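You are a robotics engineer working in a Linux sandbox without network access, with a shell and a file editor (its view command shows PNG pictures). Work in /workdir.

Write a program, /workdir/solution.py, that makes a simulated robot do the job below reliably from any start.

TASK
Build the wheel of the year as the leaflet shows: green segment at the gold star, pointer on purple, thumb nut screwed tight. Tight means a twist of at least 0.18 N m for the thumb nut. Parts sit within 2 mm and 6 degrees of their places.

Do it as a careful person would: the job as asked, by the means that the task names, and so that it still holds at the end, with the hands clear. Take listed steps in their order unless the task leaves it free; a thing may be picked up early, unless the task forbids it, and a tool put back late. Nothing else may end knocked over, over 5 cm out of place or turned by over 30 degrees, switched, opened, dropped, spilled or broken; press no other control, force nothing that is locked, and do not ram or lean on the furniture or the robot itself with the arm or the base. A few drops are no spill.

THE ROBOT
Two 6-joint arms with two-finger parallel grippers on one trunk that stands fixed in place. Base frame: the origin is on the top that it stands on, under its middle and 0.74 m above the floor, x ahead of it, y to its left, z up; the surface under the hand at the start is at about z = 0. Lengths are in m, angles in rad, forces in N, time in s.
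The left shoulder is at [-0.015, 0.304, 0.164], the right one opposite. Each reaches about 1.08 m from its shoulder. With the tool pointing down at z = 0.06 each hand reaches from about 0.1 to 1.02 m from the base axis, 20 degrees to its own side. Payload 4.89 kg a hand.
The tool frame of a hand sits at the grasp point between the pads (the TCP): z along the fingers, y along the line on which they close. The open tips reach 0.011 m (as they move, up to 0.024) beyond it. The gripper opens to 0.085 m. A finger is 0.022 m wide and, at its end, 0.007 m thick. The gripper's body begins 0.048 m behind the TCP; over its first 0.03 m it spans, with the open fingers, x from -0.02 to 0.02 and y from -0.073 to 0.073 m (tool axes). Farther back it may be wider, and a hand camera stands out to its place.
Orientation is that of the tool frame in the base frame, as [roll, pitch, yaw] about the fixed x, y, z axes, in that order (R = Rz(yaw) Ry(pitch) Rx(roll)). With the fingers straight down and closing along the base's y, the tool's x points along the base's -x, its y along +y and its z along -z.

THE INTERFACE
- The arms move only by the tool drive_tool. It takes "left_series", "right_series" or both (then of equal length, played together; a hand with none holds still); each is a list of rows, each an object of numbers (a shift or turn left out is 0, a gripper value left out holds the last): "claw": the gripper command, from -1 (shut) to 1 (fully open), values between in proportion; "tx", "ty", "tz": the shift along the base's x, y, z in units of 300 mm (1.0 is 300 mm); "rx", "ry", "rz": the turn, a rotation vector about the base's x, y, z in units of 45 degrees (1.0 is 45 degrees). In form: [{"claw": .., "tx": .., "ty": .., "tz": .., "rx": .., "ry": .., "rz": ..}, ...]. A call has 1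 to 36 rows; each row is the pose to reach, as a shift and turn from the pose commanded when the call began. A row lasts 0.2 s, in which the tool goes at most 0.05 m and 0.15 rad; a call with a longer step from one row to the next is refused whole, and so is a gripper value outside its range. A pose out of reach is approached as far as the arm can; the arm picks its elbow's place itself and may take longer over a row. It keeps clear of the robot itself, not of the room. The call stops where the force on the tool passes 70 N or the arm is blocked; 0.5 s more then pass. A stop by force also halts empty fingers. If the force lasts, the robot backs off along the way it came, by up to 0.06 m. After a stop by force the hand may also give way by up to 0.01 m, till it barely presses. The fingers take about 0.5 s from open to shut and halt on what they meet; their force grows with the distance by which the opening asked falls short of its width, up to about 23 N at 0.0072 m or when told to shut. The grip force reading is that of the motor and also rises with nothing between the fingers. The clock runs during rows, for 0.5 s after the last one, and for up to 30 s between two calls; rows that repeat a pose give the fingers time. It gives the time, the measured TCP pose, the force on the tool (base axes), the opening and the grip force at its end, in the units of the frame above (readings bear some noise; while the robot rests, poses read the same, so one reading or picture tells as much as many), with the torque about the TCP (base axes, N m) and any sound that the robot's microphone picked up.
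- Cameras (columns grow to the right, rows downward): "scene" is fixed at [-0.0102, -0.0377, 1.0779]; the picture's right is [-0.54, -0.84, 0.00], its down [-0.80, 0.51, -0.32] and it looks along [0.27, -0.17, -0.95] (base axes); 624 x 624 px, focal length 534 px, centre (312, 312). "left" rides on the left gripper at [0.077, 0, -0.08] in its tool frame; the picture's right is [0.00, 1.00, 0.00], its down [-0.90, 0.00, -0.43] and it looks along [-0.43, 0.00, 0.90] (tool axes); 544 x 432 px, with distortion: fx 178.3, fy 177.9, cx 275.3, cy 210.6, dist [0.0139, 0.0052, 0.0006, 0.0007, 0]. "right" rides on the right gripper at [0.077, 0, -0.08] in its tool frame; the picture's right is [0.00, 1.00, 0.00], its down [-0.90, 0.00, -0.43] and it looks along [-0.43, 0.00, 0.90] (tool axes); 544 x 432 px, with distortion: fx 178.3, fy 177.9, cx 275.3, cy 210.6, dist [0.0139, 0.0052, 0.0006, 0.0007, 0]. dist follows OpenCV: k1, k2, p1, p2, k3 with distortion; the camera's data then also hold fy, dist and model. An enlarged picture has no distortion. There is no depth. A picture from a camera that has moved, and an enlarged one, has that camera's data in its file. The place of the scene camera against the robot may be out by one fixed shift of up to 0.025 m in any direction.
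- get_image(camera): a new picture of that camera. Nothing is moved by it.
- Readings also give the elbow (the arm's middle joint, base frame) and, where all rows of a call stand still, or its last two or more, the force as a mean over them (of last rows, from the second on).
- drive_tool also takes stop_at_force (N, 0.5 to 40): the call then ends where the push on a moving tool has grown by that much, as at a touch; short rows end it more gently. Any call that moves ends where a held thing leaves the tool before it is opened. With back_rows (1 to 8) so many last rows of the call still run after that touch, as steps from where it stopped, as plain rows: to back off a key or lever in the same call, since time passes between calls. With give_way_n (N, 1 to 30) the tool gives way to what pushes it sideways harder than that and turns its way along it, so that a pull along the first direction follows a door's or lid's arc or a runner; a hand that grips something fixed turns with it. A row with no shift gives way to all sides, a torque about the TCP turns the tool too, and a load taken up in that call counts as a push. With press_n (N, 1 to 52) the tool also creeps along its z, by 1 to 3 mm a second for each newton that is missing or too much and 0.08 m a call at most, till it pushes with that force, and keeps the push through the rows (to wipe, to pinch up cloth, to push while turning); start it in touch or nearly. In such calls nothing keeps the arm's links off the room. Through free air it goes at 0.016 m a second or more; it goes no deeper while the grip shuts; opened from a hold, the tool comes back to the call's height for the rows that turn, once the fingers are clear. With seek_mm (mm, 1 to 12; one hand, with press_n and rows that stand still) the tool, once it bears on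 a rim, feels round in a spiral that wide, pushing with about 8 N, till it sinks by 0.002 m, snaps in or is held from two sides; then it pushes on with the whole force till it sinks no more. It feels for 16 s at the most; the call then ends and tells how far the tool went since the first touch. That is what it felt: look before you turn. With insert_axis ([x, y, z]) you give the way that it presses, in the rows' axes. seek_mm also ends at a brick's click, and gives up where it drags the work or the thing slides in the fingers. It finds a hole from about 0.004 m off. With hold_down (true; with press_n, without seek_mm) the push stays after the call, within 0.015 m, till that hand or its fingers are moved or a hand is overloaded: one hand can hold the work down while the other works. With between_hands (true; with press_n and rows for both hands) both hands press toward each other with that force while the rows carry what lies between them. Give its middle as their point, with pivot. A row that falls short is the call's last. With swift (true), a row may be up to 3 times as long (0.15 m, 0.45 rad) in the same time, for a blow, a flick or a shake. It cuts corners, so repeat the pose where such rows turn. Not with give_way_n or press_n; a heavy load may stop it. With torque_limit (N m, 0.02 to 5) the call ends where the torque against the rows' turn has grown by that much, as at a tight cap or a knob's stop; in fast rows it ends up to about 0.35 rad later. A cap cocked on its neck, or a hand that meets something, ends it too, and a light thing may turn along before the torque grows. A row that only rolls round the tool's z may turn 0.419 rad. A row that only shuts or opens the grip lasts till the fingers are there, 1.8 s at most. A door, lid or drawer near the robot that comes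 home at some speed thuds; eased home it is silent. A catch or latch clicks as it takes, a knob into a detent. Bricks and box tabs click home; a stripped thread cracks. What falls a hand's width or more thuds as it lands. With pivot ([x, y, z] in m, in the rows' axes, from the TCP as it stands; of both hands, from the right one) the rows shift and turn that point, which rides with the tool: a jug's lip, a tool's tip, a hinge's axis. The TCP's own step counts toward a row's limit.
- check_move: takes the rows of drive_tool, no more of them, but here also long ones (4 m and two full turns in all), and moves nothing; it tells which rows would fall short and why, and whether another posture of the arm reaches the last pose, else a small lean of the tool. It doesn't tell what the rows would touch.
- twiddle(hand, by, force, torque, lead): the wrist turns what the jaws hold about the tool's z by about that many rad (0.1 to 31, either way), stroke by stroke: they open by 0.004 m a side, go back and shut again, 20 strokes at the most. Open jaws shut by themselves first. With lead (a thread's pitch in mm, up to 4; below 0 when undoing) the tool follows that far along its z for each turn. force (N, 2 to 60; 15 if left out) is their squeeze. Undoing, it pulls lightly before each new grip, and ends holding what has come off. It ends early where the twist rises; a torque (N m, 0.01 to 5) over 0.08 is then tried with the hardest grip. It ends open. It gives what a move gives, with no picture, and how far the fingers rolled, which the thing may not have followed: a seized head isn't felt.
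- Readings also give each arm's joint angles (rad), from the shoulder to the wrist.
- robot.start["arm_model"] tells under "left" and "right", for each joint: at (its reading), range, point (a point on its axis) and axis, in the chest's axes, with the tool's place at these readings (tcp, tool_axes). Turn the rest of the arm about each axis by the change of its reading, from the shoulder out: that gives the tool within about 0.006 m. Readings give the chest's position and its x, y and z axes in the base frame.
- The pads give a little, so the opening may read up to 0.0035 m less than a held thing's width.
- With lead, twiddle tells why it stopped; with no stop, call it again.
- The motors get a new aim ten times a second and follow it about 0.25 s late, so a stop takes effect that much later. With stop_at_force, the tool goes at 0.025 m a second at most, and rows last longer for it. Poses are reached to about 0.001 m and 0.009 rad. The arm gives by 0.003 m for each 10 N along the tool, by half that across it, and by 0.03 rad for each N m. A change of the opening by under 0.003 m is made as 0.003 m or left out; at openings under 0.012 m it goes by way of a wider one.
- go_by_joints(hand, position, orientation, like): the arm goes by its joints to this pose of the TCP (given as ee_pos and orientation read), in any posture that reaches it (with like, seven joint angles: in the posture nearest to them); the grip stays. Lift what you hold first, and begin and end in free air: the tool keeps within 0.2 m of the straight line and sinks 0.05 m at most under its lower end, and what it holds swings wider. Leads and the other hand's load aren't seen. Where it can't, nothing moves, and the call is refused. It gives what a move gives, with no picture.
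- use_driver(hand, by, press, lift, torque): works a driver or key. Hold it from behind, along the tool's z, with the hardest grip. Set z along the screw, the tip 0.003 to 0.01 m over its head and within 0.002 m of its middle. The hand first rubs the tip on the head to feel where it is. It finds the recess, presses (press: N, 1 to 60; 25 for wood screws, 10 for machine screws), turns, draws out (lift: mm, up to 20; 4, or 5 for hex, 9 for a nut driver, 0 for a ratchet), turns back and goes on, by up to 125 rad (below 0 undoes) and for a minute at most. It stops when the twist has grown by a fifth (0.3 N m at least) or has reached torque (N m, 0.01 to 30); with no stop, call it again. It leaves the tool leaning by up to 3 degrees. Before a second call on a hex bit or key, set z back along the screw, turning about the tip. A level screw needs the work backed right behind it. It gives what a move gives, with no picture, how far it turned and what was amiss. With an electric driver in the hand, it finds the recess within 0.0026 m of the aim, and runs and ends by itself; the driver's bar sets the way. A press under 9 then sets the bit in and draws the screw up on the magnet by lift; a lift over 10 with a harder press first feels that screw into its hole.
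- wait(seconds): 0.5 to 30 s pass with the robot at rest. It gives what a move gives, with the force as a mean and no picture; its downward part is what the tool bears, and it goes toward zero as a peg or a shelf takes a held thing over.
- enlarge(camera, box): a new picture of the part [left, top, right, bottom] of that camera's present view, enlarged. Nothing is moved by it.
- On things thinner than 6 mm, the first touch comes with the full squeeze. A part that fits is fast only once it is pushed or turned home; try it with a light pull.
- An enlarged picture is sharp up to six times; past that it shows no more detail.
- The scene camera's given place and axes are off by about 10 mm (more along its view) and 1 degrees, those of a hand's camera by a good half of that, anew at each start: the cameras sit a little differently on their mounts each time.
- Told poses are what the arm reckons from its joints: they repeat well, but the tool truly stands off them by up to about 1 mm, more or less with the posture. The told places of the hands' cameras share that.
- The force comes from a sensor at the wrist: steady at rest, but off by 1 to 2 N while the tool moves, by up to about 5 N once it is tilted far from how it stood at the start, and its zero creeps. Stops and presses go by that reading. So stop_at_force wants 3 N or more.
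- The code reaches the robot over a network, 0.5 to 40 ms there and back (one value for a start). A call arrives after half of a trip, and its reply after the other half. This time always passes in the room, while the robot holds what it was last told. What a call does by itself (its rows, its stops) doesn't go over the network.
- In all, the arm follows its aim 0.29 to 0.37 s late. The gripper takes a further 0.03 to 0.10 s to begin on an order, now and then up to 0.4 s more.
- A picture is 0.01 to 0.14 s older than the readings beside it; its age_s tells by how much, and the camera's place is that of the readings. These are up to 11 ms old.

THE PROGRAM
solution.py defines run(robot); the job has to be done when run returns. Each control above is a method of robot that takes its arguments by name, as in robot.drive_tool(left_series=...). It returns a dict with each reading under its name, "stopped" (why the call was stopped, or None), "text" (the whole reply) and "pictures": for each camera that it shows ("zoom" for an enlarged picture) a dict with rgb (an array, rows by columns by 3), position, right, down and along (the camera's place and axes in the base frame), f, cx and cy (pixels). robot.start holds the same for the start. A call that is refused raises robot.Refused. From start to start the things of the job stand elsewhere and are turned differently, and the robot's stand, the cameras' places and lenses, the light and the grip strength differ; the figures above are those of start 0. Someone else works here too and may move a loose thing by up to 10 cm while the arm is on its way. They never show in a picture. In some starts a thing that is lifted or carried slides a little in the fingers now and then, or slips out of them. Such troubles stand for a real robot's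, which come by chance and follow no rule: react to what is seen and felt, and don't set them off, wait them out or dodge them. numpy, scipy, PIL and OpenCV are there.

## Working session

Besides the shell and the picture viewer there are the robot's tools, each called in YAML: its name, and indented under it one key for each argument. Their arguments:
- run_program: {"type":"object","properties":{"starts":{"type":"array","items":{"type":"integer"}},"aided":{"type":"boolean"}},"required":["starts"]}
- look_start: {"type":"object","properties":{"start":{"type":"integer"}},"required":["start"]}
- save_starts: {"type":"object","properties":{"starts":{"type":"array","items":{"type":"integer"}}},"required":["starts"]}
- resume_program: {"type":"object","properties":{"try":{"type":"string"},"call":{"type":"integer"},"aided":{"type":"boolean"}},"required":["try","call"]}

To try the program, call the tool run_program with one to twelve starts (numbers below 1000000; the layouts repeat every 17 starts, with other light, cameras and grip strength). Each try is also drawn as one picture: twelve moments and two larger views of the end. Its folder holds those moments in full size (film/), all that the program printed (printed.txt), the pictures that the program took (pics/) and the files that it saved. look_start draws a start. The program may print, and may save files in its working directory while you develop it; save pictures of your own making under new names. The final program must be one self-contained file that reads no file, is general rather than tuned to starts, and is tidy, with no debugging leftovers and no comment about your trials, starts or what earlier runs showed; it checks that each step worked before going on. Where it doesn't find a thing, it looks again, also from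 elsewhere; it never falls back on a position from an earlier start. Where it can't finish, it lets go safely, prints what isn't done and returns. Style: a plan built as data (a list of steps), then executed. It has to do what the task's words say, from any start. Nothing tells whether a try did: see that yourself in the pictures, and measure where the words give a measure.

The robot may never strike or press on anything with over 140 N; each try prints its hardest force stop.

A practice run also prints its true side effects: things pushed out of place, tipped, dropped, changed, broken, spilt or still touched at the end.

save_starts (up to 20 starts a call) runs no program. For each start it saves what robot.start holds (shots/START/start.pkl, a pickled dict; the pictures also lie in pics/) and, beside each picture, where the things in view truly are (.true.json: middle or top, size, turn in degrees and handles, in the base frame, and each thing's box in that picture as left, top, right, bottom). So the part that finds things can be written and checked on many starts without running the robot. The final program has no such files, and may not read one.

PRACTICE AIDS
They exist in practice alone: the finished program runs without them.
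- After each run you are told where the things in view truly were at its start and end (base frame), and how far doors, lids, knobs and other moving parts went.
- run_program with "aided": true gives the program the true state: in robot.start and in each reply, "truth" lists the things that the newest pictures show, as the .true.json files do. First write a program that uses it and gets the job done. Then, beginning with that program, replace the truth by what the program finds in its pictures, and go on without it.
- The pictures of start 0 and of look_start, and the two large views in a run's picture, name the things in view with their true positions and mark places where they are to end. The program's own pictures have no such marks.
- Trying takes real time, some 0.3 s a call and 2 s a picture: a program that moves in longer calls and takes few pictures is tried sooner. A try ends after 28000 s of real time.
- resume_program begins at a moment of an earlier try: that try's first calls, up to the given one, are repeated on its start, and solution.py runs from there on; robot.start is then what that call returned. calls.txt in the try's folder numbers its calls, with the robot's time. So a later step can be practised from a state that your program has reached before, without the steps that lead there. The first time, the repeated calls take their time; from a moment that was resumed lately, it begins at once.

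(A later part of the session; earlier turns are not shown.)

run_program:
  starts: [71,72,74,75,76,78,80]
  aided: true

```text
start 71: the program ran to its end; ended at 10612 s after 3726 calls; force stops 0; side effects: none; picture: runs/023_start71/film.png
truly, at the start (base frame, m): slate disc middle [0.27, 0.055, 0.027], turned -93.0 degrees; yule segment middle [0.223, -0.154, 0.008], turned 68.0 degrees; imbolc segment middle [0.376, 0.364, 0.008], turned -130.0 degrees; ostara segment middle [0.312, -0.263, 0.008], turned 38.0 degrees; beltane segment middle [0.085, 0.235, 0.008], turned 2.0 degrees; litha segment middle [0.332, 0.248, 0.008], turned -93.0 degrees; lammas segment middle [0.022, -0.193, 0.008], turned 30.0 degrees; mabon segment middle [0.171, 0.355, 0.008], turned 94.0 degrees; samhain segment middle [0.387, -0.159, 0.008], turned -80.0 degrees; pointer middle [0.483, 0.283, 0.005], turned -39.0 degrees; thumb nut middle [0.42, -0.262, 0.009], turned -60.0 degrees; leaflet middle [0.629, -0.018, 0.133], turned -106.0 degrees; glitter jar middle [0.51, -0.5, 0.026], turned -90.0 degrees
truly, at the end (base frame, m): slate disc middle [0.27, 0.055, 0.027], turned -93.0 degrees; yule segment middle [0.347, 0.051, 0.024], turned -93.0 degrees; imbolc segment middle [0.321, -0.002, 0.024], turned -138.0 degrees; ostara segment middle [0.266, -0.022, 0.024], turned 177.0 degrees; beltane segment middle [0.212, 0.004, 0.024], turned 132.0 degrees; litha segment middle [0.193, 0.059, 0.024], turned 87.0 degrees; lammas segment middle [0.219, 0.112, 0.024], turned 41.0 degrees; mabon segment middle [0.274, 0.132, 0.024], turned -3.0 degrees; samhain segment middle [0.327, 0.106, 0.024], turned -47.0 degrees; pointer middle [0.248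, 0.078, 0.035], turned -53.0 degrees; thumb nut middle [0.42, -0.262, 0.009], turned -60.0 degrees; journal middle [0.39, 0.64, 0.009], turned -101.0 degrees
mount pointer - dropped on purpose
mount pointer - the pointer part lay the wrong way up, and has been turned
mount pointer - dropped on purpose
mount pointer - dropped on purpose
mount pointer - the pointer part is not to be seen
mount pointer - the part was not where it had been seen
mount pointer - the pointer part is not to be seen
mount pointer - the pointer part is not to be seen
mount pointer - the pointer part is not to be seen
mount pointer - the pointer part is not to be seen
mount pointer - the pointer part is not to be seen
mount pointer - the pointer part is not to be seen
mount pointer - the pointer part is not to be seen
mount pointer - the pointer part is not to be seen
mount pointer - the pointer part is not to be seen
mount pointer - the pointer part is not to be seen
mount pointer - the pointer part is not to be seen
mount pointer - the pointer part is not to be seen
mount pointer - the pointer part is not to be seen
mount pointer - the part was not where it had been seen
mount pointer - the pointer part is not to be seen
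mount pointer - the part was not where it had been seen
mount pointer - the pointer part is not to be seen
mount pointer - the pointer part is not to be seen
mount pointer - the pointer part is not to be seen
mount pointer - the pointer part is not to be seen
mount pointer - the pointer part is not to be seen
mount pointer - the pointer part is not to be seen
mount pointer - the pointer part is not to be seen
mount pointer - the pointer part is not to be seen
Not done: mount pointer; mount nut; tighten; inspect green white yellow pink orange red blue purple pointer nut
real 16878 s, 1412 views

start 72: the program ran to its end; ended at 656 s after 698 calls; force stops 0; side effects: none; picture: runs/023_start72/film.png
truly, at the start (base frame, m): slate disc middle [0.282, -0.014, 0.027], turned -83.0 degrees; yule segment middle [0.17, -0.221, 0.008], turned -83.0 degrees; imbolc segment middle [0.339, 0.427, 0.008], turned 41.0 degrees; ostara segment middle [0.355, -0.343, 0.008], turned 166.0 degrees; beltane segment middle [0.186, 0.19, 0.008], turned -113.0 degrees; litha segment middle [0.337, 0.21, 0.008], turned -5.0 degrees; lammas segment middle [0.243, -0.373, 0.008], turned -44.0 degrees; samhain segment middle [0.297, -0.229, 0.008], turned -5.0 degrees; pointer middle [0.433, 0.22, 0.005], turned -176.0 degrees; thumb nut middle [0.471, -0.239, 0.009], turned 136.0 degrees; leaflet middle [0.599, 0.102, 0.133], turned -87.0 degrees; glitter jar middle [0.51, -0.55, 0.026], turned -90.0 degrees; pigment bottle middle [0.45, -0.62, 0.061], turned -90.0 degrees; pigment bottle middle [0.37, -0.6, 0.061], turned -98.0 degrees
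truly, at the end (base frame, m): slate disc middle [0.282, -0.014, 0.027], turned -83.0 degrees; yule segment middle [0.359, -0.005, 0.024], turned -83.0 degrees; imbolc segment middle [0.343, -0.062, 0.024], turned -128.0 degrees; ostara segment middle [0.292, -0.09, 0.024], turned -173.0 degrees; beltane segment middle [0.235, -0.074, 0.024], turned 141.0 degrees; litha segment middle [0.206, -0.023, 0.024], turned 97.0 degrees; lammas segment middle [0.222, 0.034, 0.024], turned 52.0 degrees; mabon segment middle [0.274, 0.063, 0.024], turned 7.0 degrees; samhain segment middle [0.33, 0.046, 0.024], turned -38.0 degrees; pointer middle [0.252, 0.007, 0.035], turned -16.0 degrees; thumb nut middle [0.471, -0.239, 0.009], turned 136.0 degrees; pigment bottle middle [0.37, -0.6, 0.061], turned -98.0 degrees; glitter jar middle [0.51, -0.55, 0.026], turned -90.0 degrees; pigment bottle middle [0.45, -0.62, 0.061], turned -90.0 degrees; journal middle [0.39, 0.591, 0.009], turned -101.0 degrees; leaflet middle [0.599, 0.102, 0.133], turned -87.0 degrees
mount pointer - dropped on purpose
mount pointer - dropped on purpose
mount pointer - dropped on purpose
mount pointer - from close by, the pointer part lies another way up
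mount pointer - from close by, the pointer part lies another way up
mount pointer - from close by, the pointer part lies another way up
mount pointer - from close by, the pointer part lies another way up
mount pointer - from close by, the pointer part lies another way up
mount pointer - from close by, the pointer part lies another way up
mount pointer - from close by, the pointer part lies another way up
mount pointer - the fingers did not get round the pointer part
mount pointer - from close by, the pointer part lies another way up
mount pointer - from close by, the pointer part lies another way up
mount pointer - from close by, the pointer part lies another way up
mount pointer - from close by, the pointer part lies another way up
mount pointer - from close by, the pointer part lies another way up
mount pointer - from close by, the pointer part lies another way up
mount pointer - from close by, the pointer part lies another way up
mount pointer - from close by, the pointer part lies another way up
mount pointer - from close by, the pointer part lies another way up
mount pointer - from close by, the pointer part lies another way up
mount pointer - from close by, the pointer part lies another way up
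mount pointer - from close by, the pointer part lies another way up
mount pointer - from close by, the pointer part lies another way up
mount pointer - from close by, the pointer part lies another way up
mount pointer - from close by, the pointer part lies another way up
mount pointer - from close by, the pointer part lies another way up
mount pointer - from close by, the pointer part lies another way up
mount pointer - from close by, the pointer part lies another way up
mount pointer - the fingers did not get round the pointer part
Not done: mount pointer; mount nut; tighten; inspect green white yellow pink orange red blue purple pointer nut
real 1163 s, 124 views

start 74: the program ran to its end; ended at 1343 s after 774 calls; force stops 0; side effects: none; picture: runs/023_start74/film.png
truly, at the start (base frame, m): slate disc middle [0.314, 0.083, 0.027], turned -83.0 degrees; yule segment middle [0.128, -0.148, 0.008], turned 161.0 degrees; imbolc segment middle [0.447, 0.456, 0.008], turned -52.0 degrees; ostara segment middle [0.517, -0.149, 0.008], turned 2.0 degrees; beltane segment middle [0.115, 0.26, 0.008], turned 51.0 degrees; litha segment middle [0.306, 0.292, 0.008], turned -73.0 degrees; lammas segment middle [0.133, -0.291, 0.008], turned -68.0 degrees; mabon segment middle [0.213, 0.389, 0.008], turned 20.0 degrees; samhain segment middle [0.272, -0.144, 0.008], turned 100.0 degrees; pointer middle [0.463, 0.338, 0.005], turned -174.0 degrees; thumb nut middle [0.442, -0.119, 0.009], turned -83.0 degrees; leaflet middle [0.665, 0.141, 0.133], turned -83.0 degrees; glitter jar middle [0.51, -0.45, 0.026], turned -90.0 degrees
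truly, at the end (base frame, m): slate disc middle [0.313, 0.082, 0.027], turned -83.0 degrees; yule segment middle [0.39, 0.092, 0.024], turned -83.0 degrees; imbolc segment middle [0.373, 0.035, 0.024], turned -128.0 degrees; ostara segment middle [0.322, 0.005, 0.024], turned -173.0 degrees; beltane segment middle [0.265, 0.021, 0.024], turned 142.0 degrees; litha segment middle [0.237, 0.073, 0.024], turned 97.0 degrees; lammas segment middle [0.253, 0.13, 0.024], turned 52.0 degrees; mabon segment middle [0.304, 0.159, 0.024], turned 7.0 degrees; samhain segment middle [0.36, 0.143, 0.024], turned -37.0 degrees; pointer middle [0.326, 0.103, 0.038], turned -33.0 degrees; thumb nut middle [0.313, 0.082, 0.051], turned -62.0 degrees; pigment bottle middle [0.37, -0.5, 0.061], turned -98.0 degrees; pigment bottle middle [0.45, -0.52, 0.061], turned -90.0 degrees; glitter jar middle [0.51, -0.45, 0.026], turned -90.0 degrees
mount green - from close by, this is not the green part
mount red - the part was not where it had been seen
mount pointer - dropped on purpose
mount pointer - dropped on purpose
mount pointer - dropped on purpose
mount pointer - dropped on purpose
mount nut - dropped on purpose
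mount nut - the nut part lay the wrong way up, and has been turned
mount nut - dropped on purpose
mount nut - the part has slipped from the fingers
mount nut - the part has slipped from the fingers
mount nut - the part has slipped from the fingers
mount nut - the part has slipped from the fingers
mount nut - the nut part lay the wrong way up, and has been turned
mount nut - dropped on purpose
mount nut - dropped on purpose
mount nut - the part has slipped from the fingers
mount nut - the fingers did not get round the nut part
mount nut - the part has slipped from the fingers
mount nut - the nut part lay the wrong way up, and has been turned
The wheel is built: segments and pointer seen in place, thumb nut tight.
real 2229 s, 159 views

start 75: the program ran to its end; ended at 724 s after 574 calls; force stops 24, the hardest at 102 N; side effects: wy beltane is still touched; wy pointer is still touched; picture: runs/023_start75/film.png
truly, at the start (base frame, m): slate disc middle [0.271, 0.01, 0.027], turned -87.0 degrees; yule segment middle [0.195, -0.209, 0.008], turned -82.0 degrees; imbolc segment middle [0.383, 0.314, 0.008], turned 4.0 degrees; ostara segment middle [0.491, -0.299, 0.008], turned 74.0 degrees; beltane segment middle [0.161, 0.213, 0.008], turned 152.0 degrees; litha segment middle [0.455, 0.108, 0.008], turned -70.0 degrees; lammas segment middle [0.177, -0.338, 0.008], turned 30.0 degrees; mabon segment middle [0.139, 0.298, 0.008], turned 6.0 degrees; samhain segment middle [0.359, -0.221, 0.008], turned -106.0 degrees; pointer middle [0.428, 0.215, 0.005], turned 91.0 degrees; thumb nut middle [0.443, -0.164, 0.009], turned 131.0 degrees; leaflet middle [0.641, 0.043, 0.133], turned -84.0 degrees; glitter jar middle [0.51,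 -0.55, 0.026], turned -90.0 degrees
truly, at the end (base frame, m): slate disc middle [0.257, 0.047, 0.027], turned -88.0 degrees; yule segment middle [0.334, 0.05, 0.024], turned -88.0 degrees; imbolc segment middle [0.313, -0.005, 0.024], turned -133.0 degrees; ostara segment middle [0.26, -0.03, 0.024], turned -178.0 degrees; beltane segment middle [0.204, -0.009, 0.024], turned 138.0 degrees; litha segment middle [0.18, 0.045, 0.024], turned 92.0 degrees; lammas segment middle [0.201, 0.1, 0.024], turned 47.0 degrees; mabon segment middle [0.255, 0.124, 0.024], turned 2.0 degrees; samhain segment middle [0.31, 0.103, 0.024], turned -43.0 degrees; pointer middle [0.206, -0.051, 0.048], turned -100.0 degrees; thumb nut middle [0.443, -0.164, 0.009], turned 131.0 degrees; pigment bottle middle [0.37, -0.6, 0.061], turned -98.0 degrees; glitter jar middle [0.51, -0.55, 0.026], turned -90.0 degrees; pigment bottle middle [0.45, -0.62, 0.061], turned -90.0 degrees; leaflet middle [0.641, 0.043, 0.133], turned -84.0 degrees
op); the commanded pose is now the measured one)
withdraw - the left hand did not arrive (out of reach)
withdraw - the left hand did not arrive (stopped in row 5 (left hand): the force on the tool passed its limit at 78 N (the readings are from after the stop); the commanded pose is now the measured one)
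withdraw - the left hand did not arrive (out of reach)
withdraw - the left hand did not arrive (stopped in row 5 (left hand): the force on the tool passed its limit at 97 N (the readings are from after the stop); the commanded pose is now the measured one)
withdraw - the left hand did not arrive (out of reach)
withdraw - the left hand did not arrive (stopped in row 5 (left hand): the force on the tool passed its limit at 80 N (the readings are from after the stop); the commanded pose is now the measured one)
withdraw - the left hand did not arrive (out of reach)
withdraw - the left hand did not arrive (stopped in row 5 (left hand): the force on the tool passed its limit at 97 N (the readings are from after the stop); the commanded pose is now the measured one)
withdraw - the left hand did not arrive (out of reach)
withdraw - the left hand did not arrive (stopped in row 5 (left hand): the force on the tool passed its limit at 101 N (the readings are from after the stop); the commanded pose is now the measured one)
withdraw - the left hand did not arrive (out of reach)
withdraw - the left hand did not arrive (stopped in row 5 (left hand): the force on the tool passed its limit at 102 N (the readings are from after the stop); the commanded pose is now the measured one)
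withdraw - the left hand did not arrive (out of reach)
withdraw - the left hand did not arrive (stopped in row 5 (left hand): the force on the tool passed its limit at 99 N (the readings are from after the stop); the commanded pose is now the measured one)
withdraw - the left hand did not arrive (out of reach)
withdraw - the left hand did not arrive (stopped in row 5 (left hand): the force on the tool passed its limit at 99 N (the readings are from after the stop); the commanded pose is now the measured one)
withdraw - the left hand did not arrive (out of reach)
withdraw - the left hand did not arrive (stopped in row 5 (left hand): the force on the tool passed its limit at 102 N (the readings are from after the stop); the commanded pose is now the measured one)
Not done: mount pointer; mount nut; tighten; inspect green white yellow pink orange red blue purple pointer nut
real 1470 s, 100 views

start 76: the program ran to its end; ended at 11271 s after 4430 calls; force stops 0; side effects: none; picture: runs/023_start76/film.png
truly, at the start (base frame, m): slate disc middle [0.361, 0.009, 0.027], turned -90.0 degrees; yule segment middle [0.104, -0.155, 0.008], turned -108.0 degrees; imbolc segment middle [0.384, 0.357, 0.008], turned -63.0 degrees; ostara segment middle [0.453, -0.334, 0.008], turned -150.0 degrees; beltane segment middle [0.114, 0.207, 0.008], turned 166.0 degrees; litha segment middle [0.311, 0.235, 0.008], turned -72.0 degrees; lammas segment middle [0.151, -0.31, 0.008], turned -78.0 degrees; mabon segment middle [0.191, 0.43, 0.008], turned -11.0 degrees; samhain segment middle [0.367, -0.198, 0.008], turned -105.0 degrees; pointer middle [0.461, 0.246, 0.005], turned 147.0 degrees; thumb nut middle [0.452, -0.198, 0.009], turned 23.0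 degrees; leaflet middle [0.675, 0.03, 0.133], turned -95.0 degrees; glitter jar middle [0.51, -0.55, 0.026], turned -90.0 degrees; pigment bottle middle [0.45, -0.62, 0.061], turned -90.0 degrees
truly, at the end (base frame, m): slate disc middle [0.398, 0.074, 0.027], turned -95.0 degrees; yule segment middle [0.475, 0.067, 0.024], turned -95.0 degrees; imbolc segment middle [0.447, 0.015, 0.024], turned -140.0 degrees; ostara segment middle [0.391, -0.002, 0.024], turned 174.0 degrees; beltane segment middle [0.338, 0.025, 0.024], turned 130.0 degrees; litha segment middle [0.321, 0.082, 0.024], turned 85.0 degrees; lammas segment middle [0.348, 0.134, 0.024], turned 40.0 degrees; mabon segment middle [0.405, 0.151, 0.024], turned -5.0 degrees; samhain segment middle [0.457, 0.124, 0.024], turned -51.0 degrees; pointer middle [0.374, 0.1, 0.035], turned -122.0 degrees; thumb nut middle [0.452, -0.198, 0.009], turned 23.0 degrees; journal middle [0.39, 0.59, 0.009], turned -101.0 degrees
survey left - too few clear pictures to calibrate the left camera
mount pointer - dropped on purpose
mount pointer - the part was not where it had been seen
mount pointer - the pointer part is not to be seen
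mount pointer - the pointer part is not to be seen
mount pointer - the pointer part is not to be seen
mount pointer - the pointer part is not to be seen
mount pointer - the pointer part is not to be seen
mount pointer - the pointer part is not to be seen
mount pointer - the pointer part is not to be seen
mount pointer - the pointer part is not to be seen
mount pointer - the pointer part is not to be seen
mount pointer - the pointer part is not to be seen
mount pointer - the pointer part is not to be seen
mount pointer - the pointer part is not to be seen
mount pointer - the pointer part is not to be seen
mount pointer - the pointer part is not to be seen
mount pointer - the pointer part is not to be seen
mount pointer - the pointer part is not to be seen
mount pointer - the pointer part is not to be seen
mount pointer - the pointer part is not to be seen
mount pointer - the pointer part is not to be seen
mount pointer - the pointer part is not to be seen
mount pointer - the pointer part is not to be seen
mount pointer - the pointer part is not to be seen
mount pointer - the pointer part is not to be seen
mount pointer - the pointer part is not to be seen
mount pointer - the pointer part is not to be seen
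mount pointer - the pointer part is not to be seen
mount pointer - the pointer part is not to be seen
mount pointer - the pointer part is not to be seen
Not done: mount pointer; mount nut; tighten; inspect green white yellow pink orange red blue purple pointer nut
real 18174 s, 1552 views

start 78: the program ran to its end; ended at 8218 s after 3024 calls; force stops 0; side effects: none; picture: runs/023_start78/film.png
truly, at the start (base frame, m): slate disc middle [0.287, 0.012, 0.027], turned -90.0 degrees; imbolc segment middle [0.34, 0.308, 0.008], turned 91.0 degrees; ostara segment middle [0.506, -0.283, 0.008], turned 120.0 degrees; beltane segment middle [0.257, 0.201, 0.008], turned -102.0 degrees; litha segment middle [0.341, 0.201, 0.008], turned -75.0 degrees; lammas segment middle [0.176, -0.228, 0.008], turned -129.0 degrees; samhain segment middle [0.346, -0.181, 0.008], turned -113.0 degrees; pointer middle [0.435, 0.305, 0.005], turned -28.0 degrees; thumb nut middle [0.47, -0.104, 0.009], turned -120.0 degrees; leaflet middle [0.621, -0.001, 0.133], turned -91.0 degrees; glitter jar middle [0.51, -0.55, 0.026], turned -90.0 degrees; pigment bottle middle [0.45, -0.62, 0.061], turned -90.0 degrees
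truly, at the end (base frame, m): slate disc middle [0.287, 0.012, 0.027], turned -90.0 degrees; yule segment middle [0.363, 0.012, 0.024], turned -90.0 degrees; imbolc segment middle [0.341, -0.042, 0.024], turned -135.0 degrees; ostara segment middle [0.287, -0.065, 0.024], turned 180.0 degrees; beltane segment middle [0.232, -0.043, 0.024], turned 135.0 degrees; litha segment middle [0.21, 0.012, 0.024], turned 90.0 degrees; lammas segment middle [0.232, 0.067, 0.024], turned 45.0 degrees; mabon segment middle [0.287, 0.089, 0.024], turned 0.0 degrees; samhain segment middle [0.341, 0.067, 0.024], turned -45.0 degrees; pointer middle [0.318, 0.004, 0.035], turned -22.0 degrees; thumb nut middle [0.47, -0.104, 0.009], turned -120.0 degrees; pigment bottle middle [0.37, -0.6, 0.061], turned -98.0 degrees; glitter jar middle [0.51, -0.55, 0.026], turned -90.0 degrees; pigment bottle middle [0.45, -0.62, 0.061], turned -90.0 degrees; journal middle [0.39, 0.591, 0.009], turned -101.0 degrees
mount green - the part was not where it had been seen
mount pointer - dropped on purpose
mount pointer - dropped on purpose
mount pointer - dropped on purpose
mount pointer - the part was not where it had been seen
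mount pointer - the part was not where it had been seen
mount pointer - the pointer part is not to be seen
mount pointer - the pointer part is not to be seen
mount pointer - the pointer part is not to be seen
mount pointer - the pointer part is not to be seen
mount pointer - the pointer part is not to be seen
mount pointer - the part was not where it had been seen
mount pointer - the part was not where it had been seen
mount pointer - the part was not where it had been seen
mount pointer - the part was not where it had been seen
mount pointer - the pointer part is not to be seen
mount pointer - the pointer part is not to be seen
mount pointer - the part was not where it had been seen
mount pointer - the part was not where it had been seen
mount pointer - the part was not where it had been seen
mount pointer - the pointer part is not to be seen
mount pointer - the part was not where it had been seen
mount pointer - the part was not where it had been seen
mount pointer - the part was not where it had been seen
mount pointer - the part was not where it had been seen
mount pointer - the pointer part is not to be seen
mount pointer - the pointer part is not to be seen
mount pointer - the part was not where it had been seen
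mount pointer - the part was not where it had been seen
mount pointer - the part was not where it had been seen
mount pointer - the part was not where it had been seen
Not done: mount pointer; mount nut; tighten; inspect green white yellow pink orange red blue purple pointer nut
real 13142 s, 1122 views

start 80: the program ran to its end; ended at 1821 s after 972 calls; force stops 0; side effects: none; picture: runs/023_start80/film.png
truly, at the start (base frame, m): slate disc middle [0.275, -0.02, 0.027], turned -80.0 degrees; yule segment middle [0.199, -0.26, 0.008], turned 105.0 degrees; imbolc segment middle [0.424, 0.329, 0.008], turned -84.0 degrees; ostara segment middle [0.417, -0.345, 0.008], turned 60.0 degrees; beltane segment middle [0.073, 0.169, 0.008], turned -115.0 degrees; litha segment middle [0.341, 0.247, 0.008], turned -91.0 degrees; lammas segment middle [0.298, -0.355, 0.008], turned -166.0 degrees; mabon segment middle [0.186, 0.241, 0.008], turned -159.0 degrees; samhain segment middle [0.303, -0.234, 0.008], turned -31.0 degrees; pointer middle [0.519, 0.19, 0.005], turned -112.0 degrees; thumb nut middle [0.419, -0.204, 0.009], turned -35.0 degrees; glitter jar middle [0.51, -0.55, 0.026], turned -90.0 degrees; leaflet middle [0.606, -0.078, 0.133], turned -87.0 degrees; pigment bottle middle [0.45, -0.62, 0.061], turned -90.0 degrees; pigment bottle middle [0.37, -0.6, 0.061], turned -98.0 degrees
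truly, at the end (base frame, m): slate disc middle [0.275, -0.02, 0.027], turned -80.0 degrees; yule segment middle [0.351, -0.006, 0.024], turned -80.0 degrees; imbolc segment middle [0.339, -0.064, 0.024], turned -125.0 degrees; ostara segment middle [0.289, -0.096, 0.024], turned -170.0 degrees; beltane segment middle [0.231, -0.083, 0.024], turned 145.0 degrees; litha segment middle [0.199, -0.033, 0.024], turned 100.0 degrees; lammas segment middle [0.212, 0.024, 0.024], turned 55.0 degrees; mabon segment middle [0.262, 0.056, 0.024], turned 10.0 degrees; samhain segment middle [0.319, 0.044, 0.024], turned -35.0 degrees; pointer middle [0.291, -0.001, 0.038], turned -39.0 degrees; thumb nut middle [0.275, -0.019, 0.052], turned 101.0 degrees; pigment bottle middle [0.37, -0.6, 0.061], turned -98.0 degrees; glitter jar middle [0.51, -0.55, 0.026], turned -90.0 degrees; pigment bottle middle [0.45, -0.62, 0.061], turned -90.0 degrees; journal middle [0.39, 0.59, 0.009], turned -101.0 degrees
mount green - the part was not where it had been seen
mount pointer - dropped on purpose
mount pointer - dropped on purpose
mount pointer - dropped on purpose
mount pointer - dropped on purpose
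mount pointer - from close by, the pointer part lies another way up
mount pointer - from close by, the pointer part lies another way up
mount nut - dropped on purpose
mount nut - the nut part lay the wrong way up, and has been turned
mount nut - the nut part lay the wrong way up, and has been turned
mount nut - the nut part lay the wrong way up, and has been turned
mount nut - dropped on purpose
mount nut - the nut part lay the wrong way up, and has been turned
mount nut - the nut part lay the wrong way up, and has been turned
mount nut - the nut part lay the wrong way up, and has been turned
mount nut - dropped on purpose
mount nut - the part has slipped from the fingers
mount nut - the nut part lay the wrong way up, and has been turned
mount nut - dropped on purpose
tighten - the nut does not become tight
tighten - the nut does not become tight
tighten - the nut is not seen on the stud
tighten - the nut is not seen on the stud
tighten - the nut is not seen on the stud
tighten - the nut is not seen on the stud
tighten - the nut is not seen on the stud
tighten - the nut is not seen on the stud
tighten - the nut is not seen on the stud
tighten - the nut is not seen on the stud
tighten - the nut is not seen on the stud
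tighten - the nut is not seen on the stud
tighten - the nut is not seen on the stud
tighten - the nut is not seen on the stud
tighten - the nut is not seen on the stud
tighten - the nut is not seen on the stud
tighten - the nut is not seen on the stud
tighten - the nut is not seen on the stud
tighten - the nut is not seen on the stud
tighten - the nut is not seen on the stud
tighten - the nut is not seen on the stud
tighten - the nut is not seen on the stud
tighten - the nut is not seen on the stud
tighten - the nut is not seen on the stud
tighten - the nut is not seen on the stud
tighten - the nut is not seen on the stud
tighten - the nut is not seen on the stud
tighten - the nut is not seen on the stud
tighten - the nut is not seen on the stud
tighten - the nut is not seen on the stud
Not done: tighten; inspect green white yellow pink orange red blue purple pointer nut
real 3060 s, 198 views
```

```bash
cd /workdir && awk '/== DROP pointer/{f=1} f' runs/023_start75/log.txt | grep -v "check:" | cut -c1-250 | head -150
```

```text
 389.4 == DROP pointer [-18.2, -11.8, 66.2, -0.1, 0.1, 22.7]
 390.5 drive l set_opening/_drop_place 1 [259.2, 60.0, 91.5] w 0.0476 F [1.2, -0.5, 1.2] j6 -2.093  
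 391.7 drive l _drop_place/mount 3 [258.7, 60.6, 131.9] w 0.0476 F [0.9, -0.6, 0.2] j6 -2.093  
 393.0 drive l set_opening/_drop_place 1 [258.8, 60.5, 131.8] w 0.0 F [0.8, -0.5, 0.1] j6 -2.093  
 393.0 !! mount Setback('dropped on purpose')
 393.0 == mount pointer real 613
 394.0 wait l clear_hand/mount 0 [258.8, 60.5, 131.8] w 0.0 F [0.7, -0.3, 0.3] j6 -2.093  
 395.5 drive l set_opening/let_go 1 [258.7, 60.5, 131.8] w 0.0853 F [1.0, -0.5, 0.2] j6 -2.093  
 396.9 drive l let_go/clear_hand 4 [259.2, 60.2, 191.7] w 0.0853 F [0.5, -0.4, 0.6] j6 -2.093  
 396.9 == find_again real 618
 400.6 drive l travel/visit 15 [266.9, 41.4, 200.0] w 0.0853 F [0.3, -0.1, 1.8] j6 -0.431  
 403.6 drive l travel/visit 11 [244.9, 46.6, 200.0] w 0.0853 F [0.4, -0.7, 1.1] j6 -1.597  
 403.6    last part [272.8, 26.0, 33.0, -0.0, 0.0, 21.8] 1 [0.31 0.31] [([0.296, 0.034, 0.037], 180), ([0.443, -0.164, 0.009], 0)]
 403.6 == turn_over pointer real 638
 403.6 == plan_grip pointer real 639
 403.6    grip left [0.4, -0.9, 24.9, 0.0, 0.0, 22.5] 0.037 part [272.8, 26.0, 33.0, -0.0, 0.0, 21.8] (0.06+0.01j)
 419.3 drive l travel/pick 25 [273.4, 25.3, 122.9] w 0.0853 F [0.1, -0.2, 1.3] j6 1.548  
 419.3   fit#68 check_place POINTER q=0.84 [271.9, 24.5, 33.0, -0.0, -0.0, 21.8] d [-1.4, -1.0, 0.0, 0.0, -0.0, 0.0]
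 419.3   fit#68 check_place POINTER_OVER q=1.05 [272.2, 24.6, 33.0, -0.0, 0.0, 21.9] d [-1.1, -1.0, -0.0, -0.0, 0.0, 0.0]
 420.8 drive l pick/move 3 [272.7, 23.5, 73.4] w 0.0512 F [0.8, -0.5, 1.6] j6 1.548  
 420.8   fit#69 check_place POINTER q=0.81 [271.8, 24.4, 33.0, -0.0, 0.0, 22.0] d [-0.4, -0.1, -0.0, -0.0, -0.0, 0.1]
 420.8   fit#69 check_place POINTER_OVER q=0.97 [271.9, 24.4, 33.0, -0.0, 0.0, 22.0] d [-0.3, -0.1, 0.0, 0.0, -0.0, 0.1]
 422.6 drive l pick/move 5 [272.3, 24.7, 57.4] w 0.0512 F [0.2, -0.5, 1.4] j6 1.552  
 424.3 drive l set_opening/pick 1 [272.2, 24.6, 57.6] w 0.0372 F [-0.2, -0.5, 1.6] j6 1.555  
 425.6 drive l pick/move 3 [272.0, 24.4, 82.4] w 0.0372 F [0.3, -0.6, 0.3] j6 1.555  
 425.6 == set_down real 667
 430.9 drive l travel/visit 23 [471.6, 299.8, 49.5] w 0.0372 F [1.0, -0.8, 1.3] j6 1.239  
 434.4 drive l set_down/g 14 [472.2, 299.8, 25.3] w 0.0368 F [0.3, -0.4, 2.0] j6 1.234 stopped in row 14 (left hand): the force on the tool changed by as much as was asked 
 435.4 drive l set_opening/let_go 1 [472.2, 299.8, 25.3] w 0.0484 F [0.1, -0.5, 1.8] j6 1.234  
 436.9 drive l let_go/set_down 4 [471.7, 299.6, 85.7] w 0.0484 F [-0.3, -0.6, 0.7] j6 1.234  
 444.1 drive l travel/pick 32 [463.4, 290.3, 88.5] w 0.0484 F [0.8, -1.1, -0.9] j6 -1.993  
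 444.1   fit#70 check_place POINTER q=0.90 [472.2, 302.0, 0.0, -0.0, -0.0, 52.3] d [2.3, 0.9, 0.0, -0.0, -0.0, 2.3]
 444.1   fit#70 check_place POINTER_OVER q=1.05 [472.5, 302.4, 0.0, 0.0, 0.0, 52.4] d [2.8, 0.9, 0.0, 0.0, 0.0, 2.3]
 445.5 drive l pick/turn_over 3 [465.5, 292.4, 39.1] w 0.0484 F [1.2, -1.2, -1.2] j6 -1.92  
 445.5   fit#71 check_place POINTER q=0.81 [471.9, 302.0, 0.0, 0.0, -0.0, 52.2] d [-0.7, 0.3, 0.0, 0.0, -0.0, -0.2]
 445.5   fit#71 check_place POINTER_OVER q=1.05 [472.3, 302.2, 0.0, 0.0, 0.0, 52.5] d [-0.3, 0.0, 0.0, 0.0, -0.0, 0.0]
 447.4 drive l pick/turn_over 5 [464.4, 291.9, 23.5] w 0.0484 F [0.6, -1.5, -1.0] j6 -1.916  
 449.1 drive l set_opening/pick 1 [464.3, 292.0, 23.5] w 0.0349 F [0.7, -1.5, -1.0] j6 -1.915  
 450.3 drive l pick/turn_over 3 [464.0, 292.3, 48.6] w 0.0349 F [0.8, -0.6, -2.0] j6 -1.916  
 450.3 == set_down real 701
 457.1 drive l travel/visit 30 [457.7, 282.4, 94.8] w 0.0349 F [0.5, -1.2, -1.4] j6 1.187  
 461.1 drive l set_down/g 15 [458.2, 282.2, 69.8] w 0.0349 F [1.1, -0.6, 0.2] j6 1.189 stopped in row 15 (left hand): the force on the tool changed by as much as was asked 
 462.2 drive l set_opening/let_go 1 [458.1, 282.2, 69.7] w 0.0463 F [0.3, -0.6, -0.4] j6 1.189  
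 463.5 drive l let_go/set_down 3 [458.2, 282.5, 129.7] w 0.0463 F [0.8, -1.2, -2.1] j6 1.187  
 463.5 == find_again real 720
 466.0 drive l travel/visit 9 [481.7, 316.5, 200.1] w 0.0463 F [0.0, -0.9, 1.0] j6 0.965  
 468.9 drive l travel/visit 11 [491.2, 295.3, 199.5] w 0.0463 F [-0.4, -0.4, 1.4] j6 -0.183  
 468.9    last part [441.4, 264.8, -0.0, -0.0, 0.0, 49.8] 0 [0.5 0.5] [([0.458, 0.284, 0.005], 0), ([0.443, -0.164, 0.009], 0)]
 468.9 !! mount Setback('the pointer part lay the wrong way up, and has been turned')
 468.9 == mount pointer real 731
 468.9 == plan_grip pointer real 731
 468.9    grip left [0.0, 0.0, 25.1, 0.0, 0.0, 0.0] 0.036 part [441.4, 264.8, -0.0, -0.0, 0.0, 49.8] (0.03+0j)
 474.1 drive l travel/pick 11 [441.1, 264.9, 90.5] w 0.0463 F [0.8, -0.5, 2.0] j6 0.916  
 474.1   fit#74 check_place POINTER q=1.00 [441.4, 264.8, -0.0, -0.0, -0.0, 49.9] d [-0.0, 0.0, 0.0, -0.0, -0.0, 0.1]
 474.1   fit#74 check_place POINTER_OVER q=0.81 [441.2, 264.7, -0.0, -0.0, -0.0, 49.8] d [-0.2, 0.1, 0.0, -0.0, -0.0, 0.0]
 475.6 drive l pick/fetch 3 [441.8, 265.0, 40.0] w 0.0496 F [0.2, -0.5, 1.4] j6 0.929  
 475.6   fit#75 check_place POINTER q=0.94 [441.8, 264.8, 0.0, -0.0, 0.0, 49.9] d [0.3, -0.3, 0.0, 0.0, 0.0, 0.1]
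 475.6   fit#75 check_place POINTER_OVER q=0.78 [441.7, 264.8, 0.0, -0.0, -0.0, 49.9] d [0.2, -0.3, 0.0, 0.0, -0.0, 0.0]
 477.5 drive l pick/fetch 5 [441.8, 264.4, 25.1] w 0.0496 F [-0.1, -0.7, 1.3] j6 0.93  
 478.7 drive l set_opening/pick 1 [441.7, 264.4, 25.1] w 0.0349 F [-0.1, -0.7, 1.8] j6 0.929  
 480.0 drive l pick/fetch 3 [441.7, 264.3, 50.6] w 0.0349 F [0.8, -0.1, 0.7] j6 0.929  
 484.1 drive l travel/_drop_place 17 [246.4, 49.5, 91.0] w 0.0349 F [0.8, 0.1, 1.1] j6 1.772  
 484.1 == DROP pointer [-30.4, -22.5, 65.7, 0.3, 0.2, 62.1]
 485.2 drive l set_opening/_drop_place 1 [246.4, 49.5, 90.9] w 0.0476 F [0.8, 0.3, 1.4] j6 1.772  
 486.4 drive l _drop_place/mount 3 [246.0, 49.8, 131.0] w 0.0476 F [0.3, -0.7, 0.2] j6 1.772  
 487.9 drive l set_opening/_drop_place 1 [246.0, 49.8, 130.9] w 0.0 F [0.2, -0.8, 0.1] j6 1.772  
 487.9 !! mount Setback('dropped on purpose')
 487.9 == mount pointer real 757
 488.9 wait l clear_hand/mount 0 [246.0, 49.8, 130.9] w 0.0 F [0.3, -0.7, 0.5] j6 1.772  
 490.4 drive l set_opening/let_go 1 [246.1, 49.7, 130.9] w 0.0853 F [0.3, -0.3, 0.8] j6 1.773  
 491.8 drive l let_go/clear_hand 4 [245.7, 50.0, 190.7] w 0.0853 F [0.4, 0.0, 0.9] j6 1.773  
 491.8 == find_again real 761
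 493.6 drive l travel/visit 5 [261.7, 62.7, 200.5] w 0.0853 F [-0.1, -0.4, 1.0] j6 1.435  
 496.5 drive l travel/visit 11 [262.9, 40.3, 200.1] w 0.0853 F [0.3, 0.2, 1.7] j6 0.276  
 496.5    last part [243.2, 60.5, 39.3, -49.0, 16.7, 67.7] 0 [0.35 0.35] [([0.25, 0.084, 0.033], 51), ([0.443, -0.164, 0.009], 0)]
 496.5 == plan_grip pointer real 783
 496.5    grip left [-7.5, 0.0, 27.6, 0.0, 30.0, 180.0] 0.036 part [243.2, 60.5, 39.3, -49.0, 16.7, 67.7] (0.5+0.08j)
 510.1 drive l travel/pick 13 [223.1, 66.6, 123.2] w 0.0853 F [0.9, 0.8, -0.7] j6 -0.485  
 510.1   fit#78 check_place POINTER q=0.91 [243.5, 61.3, 38.9, -48.9, 17.2, 68.2] d [0.9, 0.1, -0.0, -0.0, 0.0, 0.7]
 510.1   fit#78 check_place POINTER_OVER q=0.70 [243.4, 61.3, 38.9, -48.9, 17.2, 68.2] d [0.9, 0.1, -0.0, -0.0, 0.0, 0.6]
 511.6 drive l pick/fetch 3 [214.1, 74.8, 68.6] w 0.0491 F [1.7, 0.1, 1.8] j6 -0.457  
 511.6   fit#79 check_place POINTER q=0.77 [243.3, 61.6, 38.6, -48.8, 17.4, 68.3] d [0.2, 0.3, -0.0, 0.0, 0.0, 0.2]
 511.6   fit#79 check_place POINTER_OVER q=0.69 [243.3, 61.7, 38.6, -48.8, 17.4, 68.4] d [0.4, 0.4, -0.0, 0.0, 0.0, 0.2]
 512.8 drive l pick/fetch 5 [214.2, 74.5, 68.1] w 0.0491 F [2.3, 0.7, 0.6] j6 -0.459 stopped in row 2 (left hand): the force on the tool changed by as much as was asked 
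 513.7 drive l set_opening/let_go 1 [214.2, 74.6, 68.3] w 0.0491 F [1.8, 1.0, 0.8] j6 -0.459  
 515.2 drive l let_go/pick 4 [214.3, 74.6, 128.4] w 0.0491 F [1.1, 0.6, 0.0] j6 -0.459  
 515.2 !! mount Setback('the fingers did not get round the pointer part')
 515.2 == mount pointer real 813
 515.2 == plan_grip pointer real 813
 515.2 !! plan_grip OutOfReach('neither arm reaches the pointer part')
 515.2 == plan_grip pointer real 813
 515.2    grip left [-3.9, 0.0, 27.2, 0.0, 15.0, 180.0] 0.036 part [243.3, 61.6, 38.6, -48.8, 17.4, 68.3] (0.5+0.08j)
 517.1 drive l travel/pick 3 [225.1, 70.6, 121.1] w 0.0491 F [0.7, 1.2, 1.1] j6 -0.764  
 517.1   fit#80 check_place POINTER q=0.88 [243.9, 61.9, 38.9, -48.9, 17.3, 68.3] d [0.4, -0.6, -0.0, -0.0, -0.0, -0.1]
 517.1   fit#80 check_place POINTER_OVER q=0.65 [243.9, 62.0, 38.9, -48.9, 17.3, 68.3] d [0.5, -0.6, -0.0, -0.0, 0.0, -0.1]
 518.5 drive l pick/move 3 [215.4, 78.0, 68.1] w 0.0496 F [-0.5, 0.7, 4.4] j6 -0.756  
 518.5   fit#81 check_place POINTER q=0.72 [243.6, 61.9, 38.7, -48.8, 17.5, 68.5] d [-0.0, 0.3, -0.0, 0.0, -0.0, 0.3]
 518.5   fit#81 check_place POINTER_OVER q=0.62 [243.6, 61.8, 38.7, -48.8, 17.5, 68.5] d [-0.1, 0.3, -0.0, -0.0, -0.0, 0.4]
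 519.8 drive l pick/move 6 [216.2, 77.6, 67.6] w 0.0491 F [1.7, 1.2, 2.3] j6 -0.757 stopped in row 3 (left hand): the force on the tool changed by as much as was asked 
 520.6 drive l set_opening/let_go 1 [215.1, 77.9, 67.2] w 0.0496 F [1.7, 0.3, 2.2] j6 -0.754  
 522.1 drive l let_go/pick 3 [215.5, 78.2, 126.9] w 0.0491 F [0.9, 1.1, -0.2] j6 -0.745  
 522.1 !! mount Setback('the fingers did not get round the pointer part')
 522.1 == mount pointer real 831
 522.1 == plan_grip pointer real 831
 522.1 !! plan_grip OutOfReach('neither arm reaches the pointer part')
 522.1 == plan_grip pointer real 832
 522.1    grip left [-3.9, 0.0, 27.2, 0.0, 15.0, 180.0] 0.036 part [243.6, 61.9, 38.7, -48.8, 17.5, 68.5] (0.5+0.08j)
 524.2 drive l travel/pick 3 [225.3, 71.2, 121.9] w 0.0491 F [0.9, 1.5, 0.3] j6 -0.766  
 524.2   fit#82 check_place POINTER q=0.91 [243.6, 61.5, 39.0, -49.0, 17.0, 68.0] d [-0.4, -0.2, -0.0, -0.0, -0.0, -0.7]
 524.2   fit#82 check_place POINTER_OVER q=0.70 [243.7, 61.5, 39.0, -48.9, 17.2, 68.2] d [-0.4, -0.3, -0.0, -0.0, 0.0, -0.4]
 525.6 drive l pick/move 3 [215.5, 77.1, 67.7] w 0.0496 F [-0.9, 1.5, 4.2] j6 -0.764  
 525.6   fit#83 check_place POINTER q=0.70 [243.9, 62.2, 38.7, -48.8, 17.7, 68.6] d [0.8, 0.1, -0.0, -0.0, -0.0, 0.9]
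 525.6   fit#83 check_place POINTER_OVER q=0.62 [243.9, 62.1, 38.7, -48.7, 17.7, 68.7] d [0.7, 0.0, -0.0, -0.0, -0.0, 1.0]
 526.8 drive l pick/move 5 [215.7, 76.6, 67.4] w 0.0491 F [2.1, 1.2, 2.6] j6 -0.756 stopped in row 3 (left hand): the force on the tool changed by as much as was asked 
 527.7 drive l set_opening/let_go 1 [215.8, 77.3, 67.5] w 0.0491 F [0.7, 1.1, 3.6] j6 -0.745  
 529.2 drive l let_go/pick 4 [215.7, 77.7, 126.8] w 0.0491 F [0.8, 0.2, 0.2] j6 -0.747  
 529.2 !! mount Setback('the fingers did not get round the pointer part')
 529.2 == mount pointer real 849
 529.2 == plan_grip pointer real 849
 529.2 !! plan_grip OutOfReach('neither arm reaches the pointer part')
 529.2 == plan_grip pointer real 850
 529.2    grip left [-3.9, 0.0, 27.2, 0.0, 15.0, 180.0] 0.036 part [243.9, 62.2, 38.7, -48.8, 17.7, 68.6] (0.5+0.08j)
 531.1 drive l travel/pick 3 [225.6, 70.8, 121.6] w 0.0491 F [0.5, 1.2, 0.8] j6 -0.77  
 531.1   fit#84 check_place POINTER q=0.91 [243.7, 61.5, 38.9, -48.9, 17.2, 68.2] d [-0.7, -0.0, -0.0, -0.0, -0.0, -0.6]
 531.1   fit#84 check_place POINTER_OVER q=0.69 [243.7, 61.6, 38.9, -48.9, 17.2, 68.2] d [-0.6, -0.1, -0.0, -0.0, 0.0, -0.6]
 532.6 drive l pick/move 3 [215.1, 77.9, 68.2] w 0.0496 F [-0.2, 0.3, 3.8] j6 -0.745  
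 532.6   fit#85 check_place POINTER q=0.74 [243.7, 62.0, 38.6, -48.8, 17.6, 68.5] d [0.5, 0.2, -0.0, 0.0, -0.0, 0.5]
 532.6   fit#85 check_place POINTER_OVER q=0.63 [243.8, 62.0, 38.7, -48.8, 17.6, 68.6] d [0.5, 0.1, -0.0, 0.0, -0.0, 0.5]
 533.8 drive l pick/move 6 [215.5, 76.8, 66.8] w 0.0491 F [2.5, 0.9, 2.0] j6 -0.745 stopped in row 3 (left hand): the force on the tool changed by as much as was asked 
 534.7 drive l set_opening/let_go 1 [215.5, 77.6, 67.6] w 0.0496 F [0.5, -0.2, 3.0] j6 -0.747  
 536.1 drive l let_go/pick 4 [215.8, 78.0, 126.8] w 0.0491 F [0.8, 1.7, -0.6] j6 -0.749  
 536.1 !! mount Setback('the fingers did not get round the pointer part')
 536.1 == mount pointer real 869
 536.1 == plan_grip pointer real 869
 536.1 !! plan_grip OutOfReach('neither arm reaches the pointer part')
 536.1 == plan_grip pointer real 870
 536.1    grip left [-3.9, 0.0, 27.2, 0.0, 15.0, 180.0] 0.036 part [243.7, 62.0, 38.6, -48.8, 17.6, 68.5] (0.5+0.08j)
 538.1 drive l travel/pick 3 [225.4, 71.3, 122.2] w 0.0491 F [0.9, 1.1, 0.7] j6 -0.77  
 538.1   fit#86 check_place POINTER q=0.91 [243.8, 61.6, 39.0, -48.9, 17.3, 68.3] d [-0.5, -0.3, -0.0, -0.0, -0.0, -0.4]
 538.1   fit#86 check_place POINTER_OVER q=0.70 [243.8, 61.7, 38.9, -48.9, 17.3, 68.3] d [-0.3, -0.3, -0.0, -0.0, 0.0, -0.4]
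 539.5 drive l pick/move 3 [214.8, 77.5, 68.0] w 0.0496 F [-0.6, 0.0, 3.3] j6 -0.744  
 539.5   fit#87 check_place POINTER q=0.78 [243.8, 62.0, 38.7, -48.8, 17.6, 68.5] d [0.4, 0.1, -0.0, 0.0, -0.0, 0.4]
 539.5   fit#87 check_place POINTER_OVER q=0.64 [243.8, 62.0, 38.8, -48.8, 17.6, 68.6] d [0.4, 0.1, -0.0, 0.0, -0.0, 0.5]
 540.7 drive l pick/move 6 [215.5, 76.8, 67.1] w 0.0491 F [2.7, 0.9, 2.0] j6 -0.745 stopped in row 2 (left hand): the force on the tool changed by as much as was asked 
 541.6 drive l set_opening/let_go 1 [214.6, 77.5, 67.1] w 0.0491 F [2.9, 0.7, 2.3] j6 -0.744  
 542.8 drive l let_go/pick 3 [215.5, 77.8, 126.9] w 0.0491 F [0.8, 1.4, 0.3] j6 -0.747  
 542.8 !! mount Setback('the fingers did not get round the pointer part')
 542.8 == mount pointer real 888
 542.8 == plan_grip pointer real 888
 542.8 !! plan_grip OutOfReach('neither arm reaches the pointer part')
```

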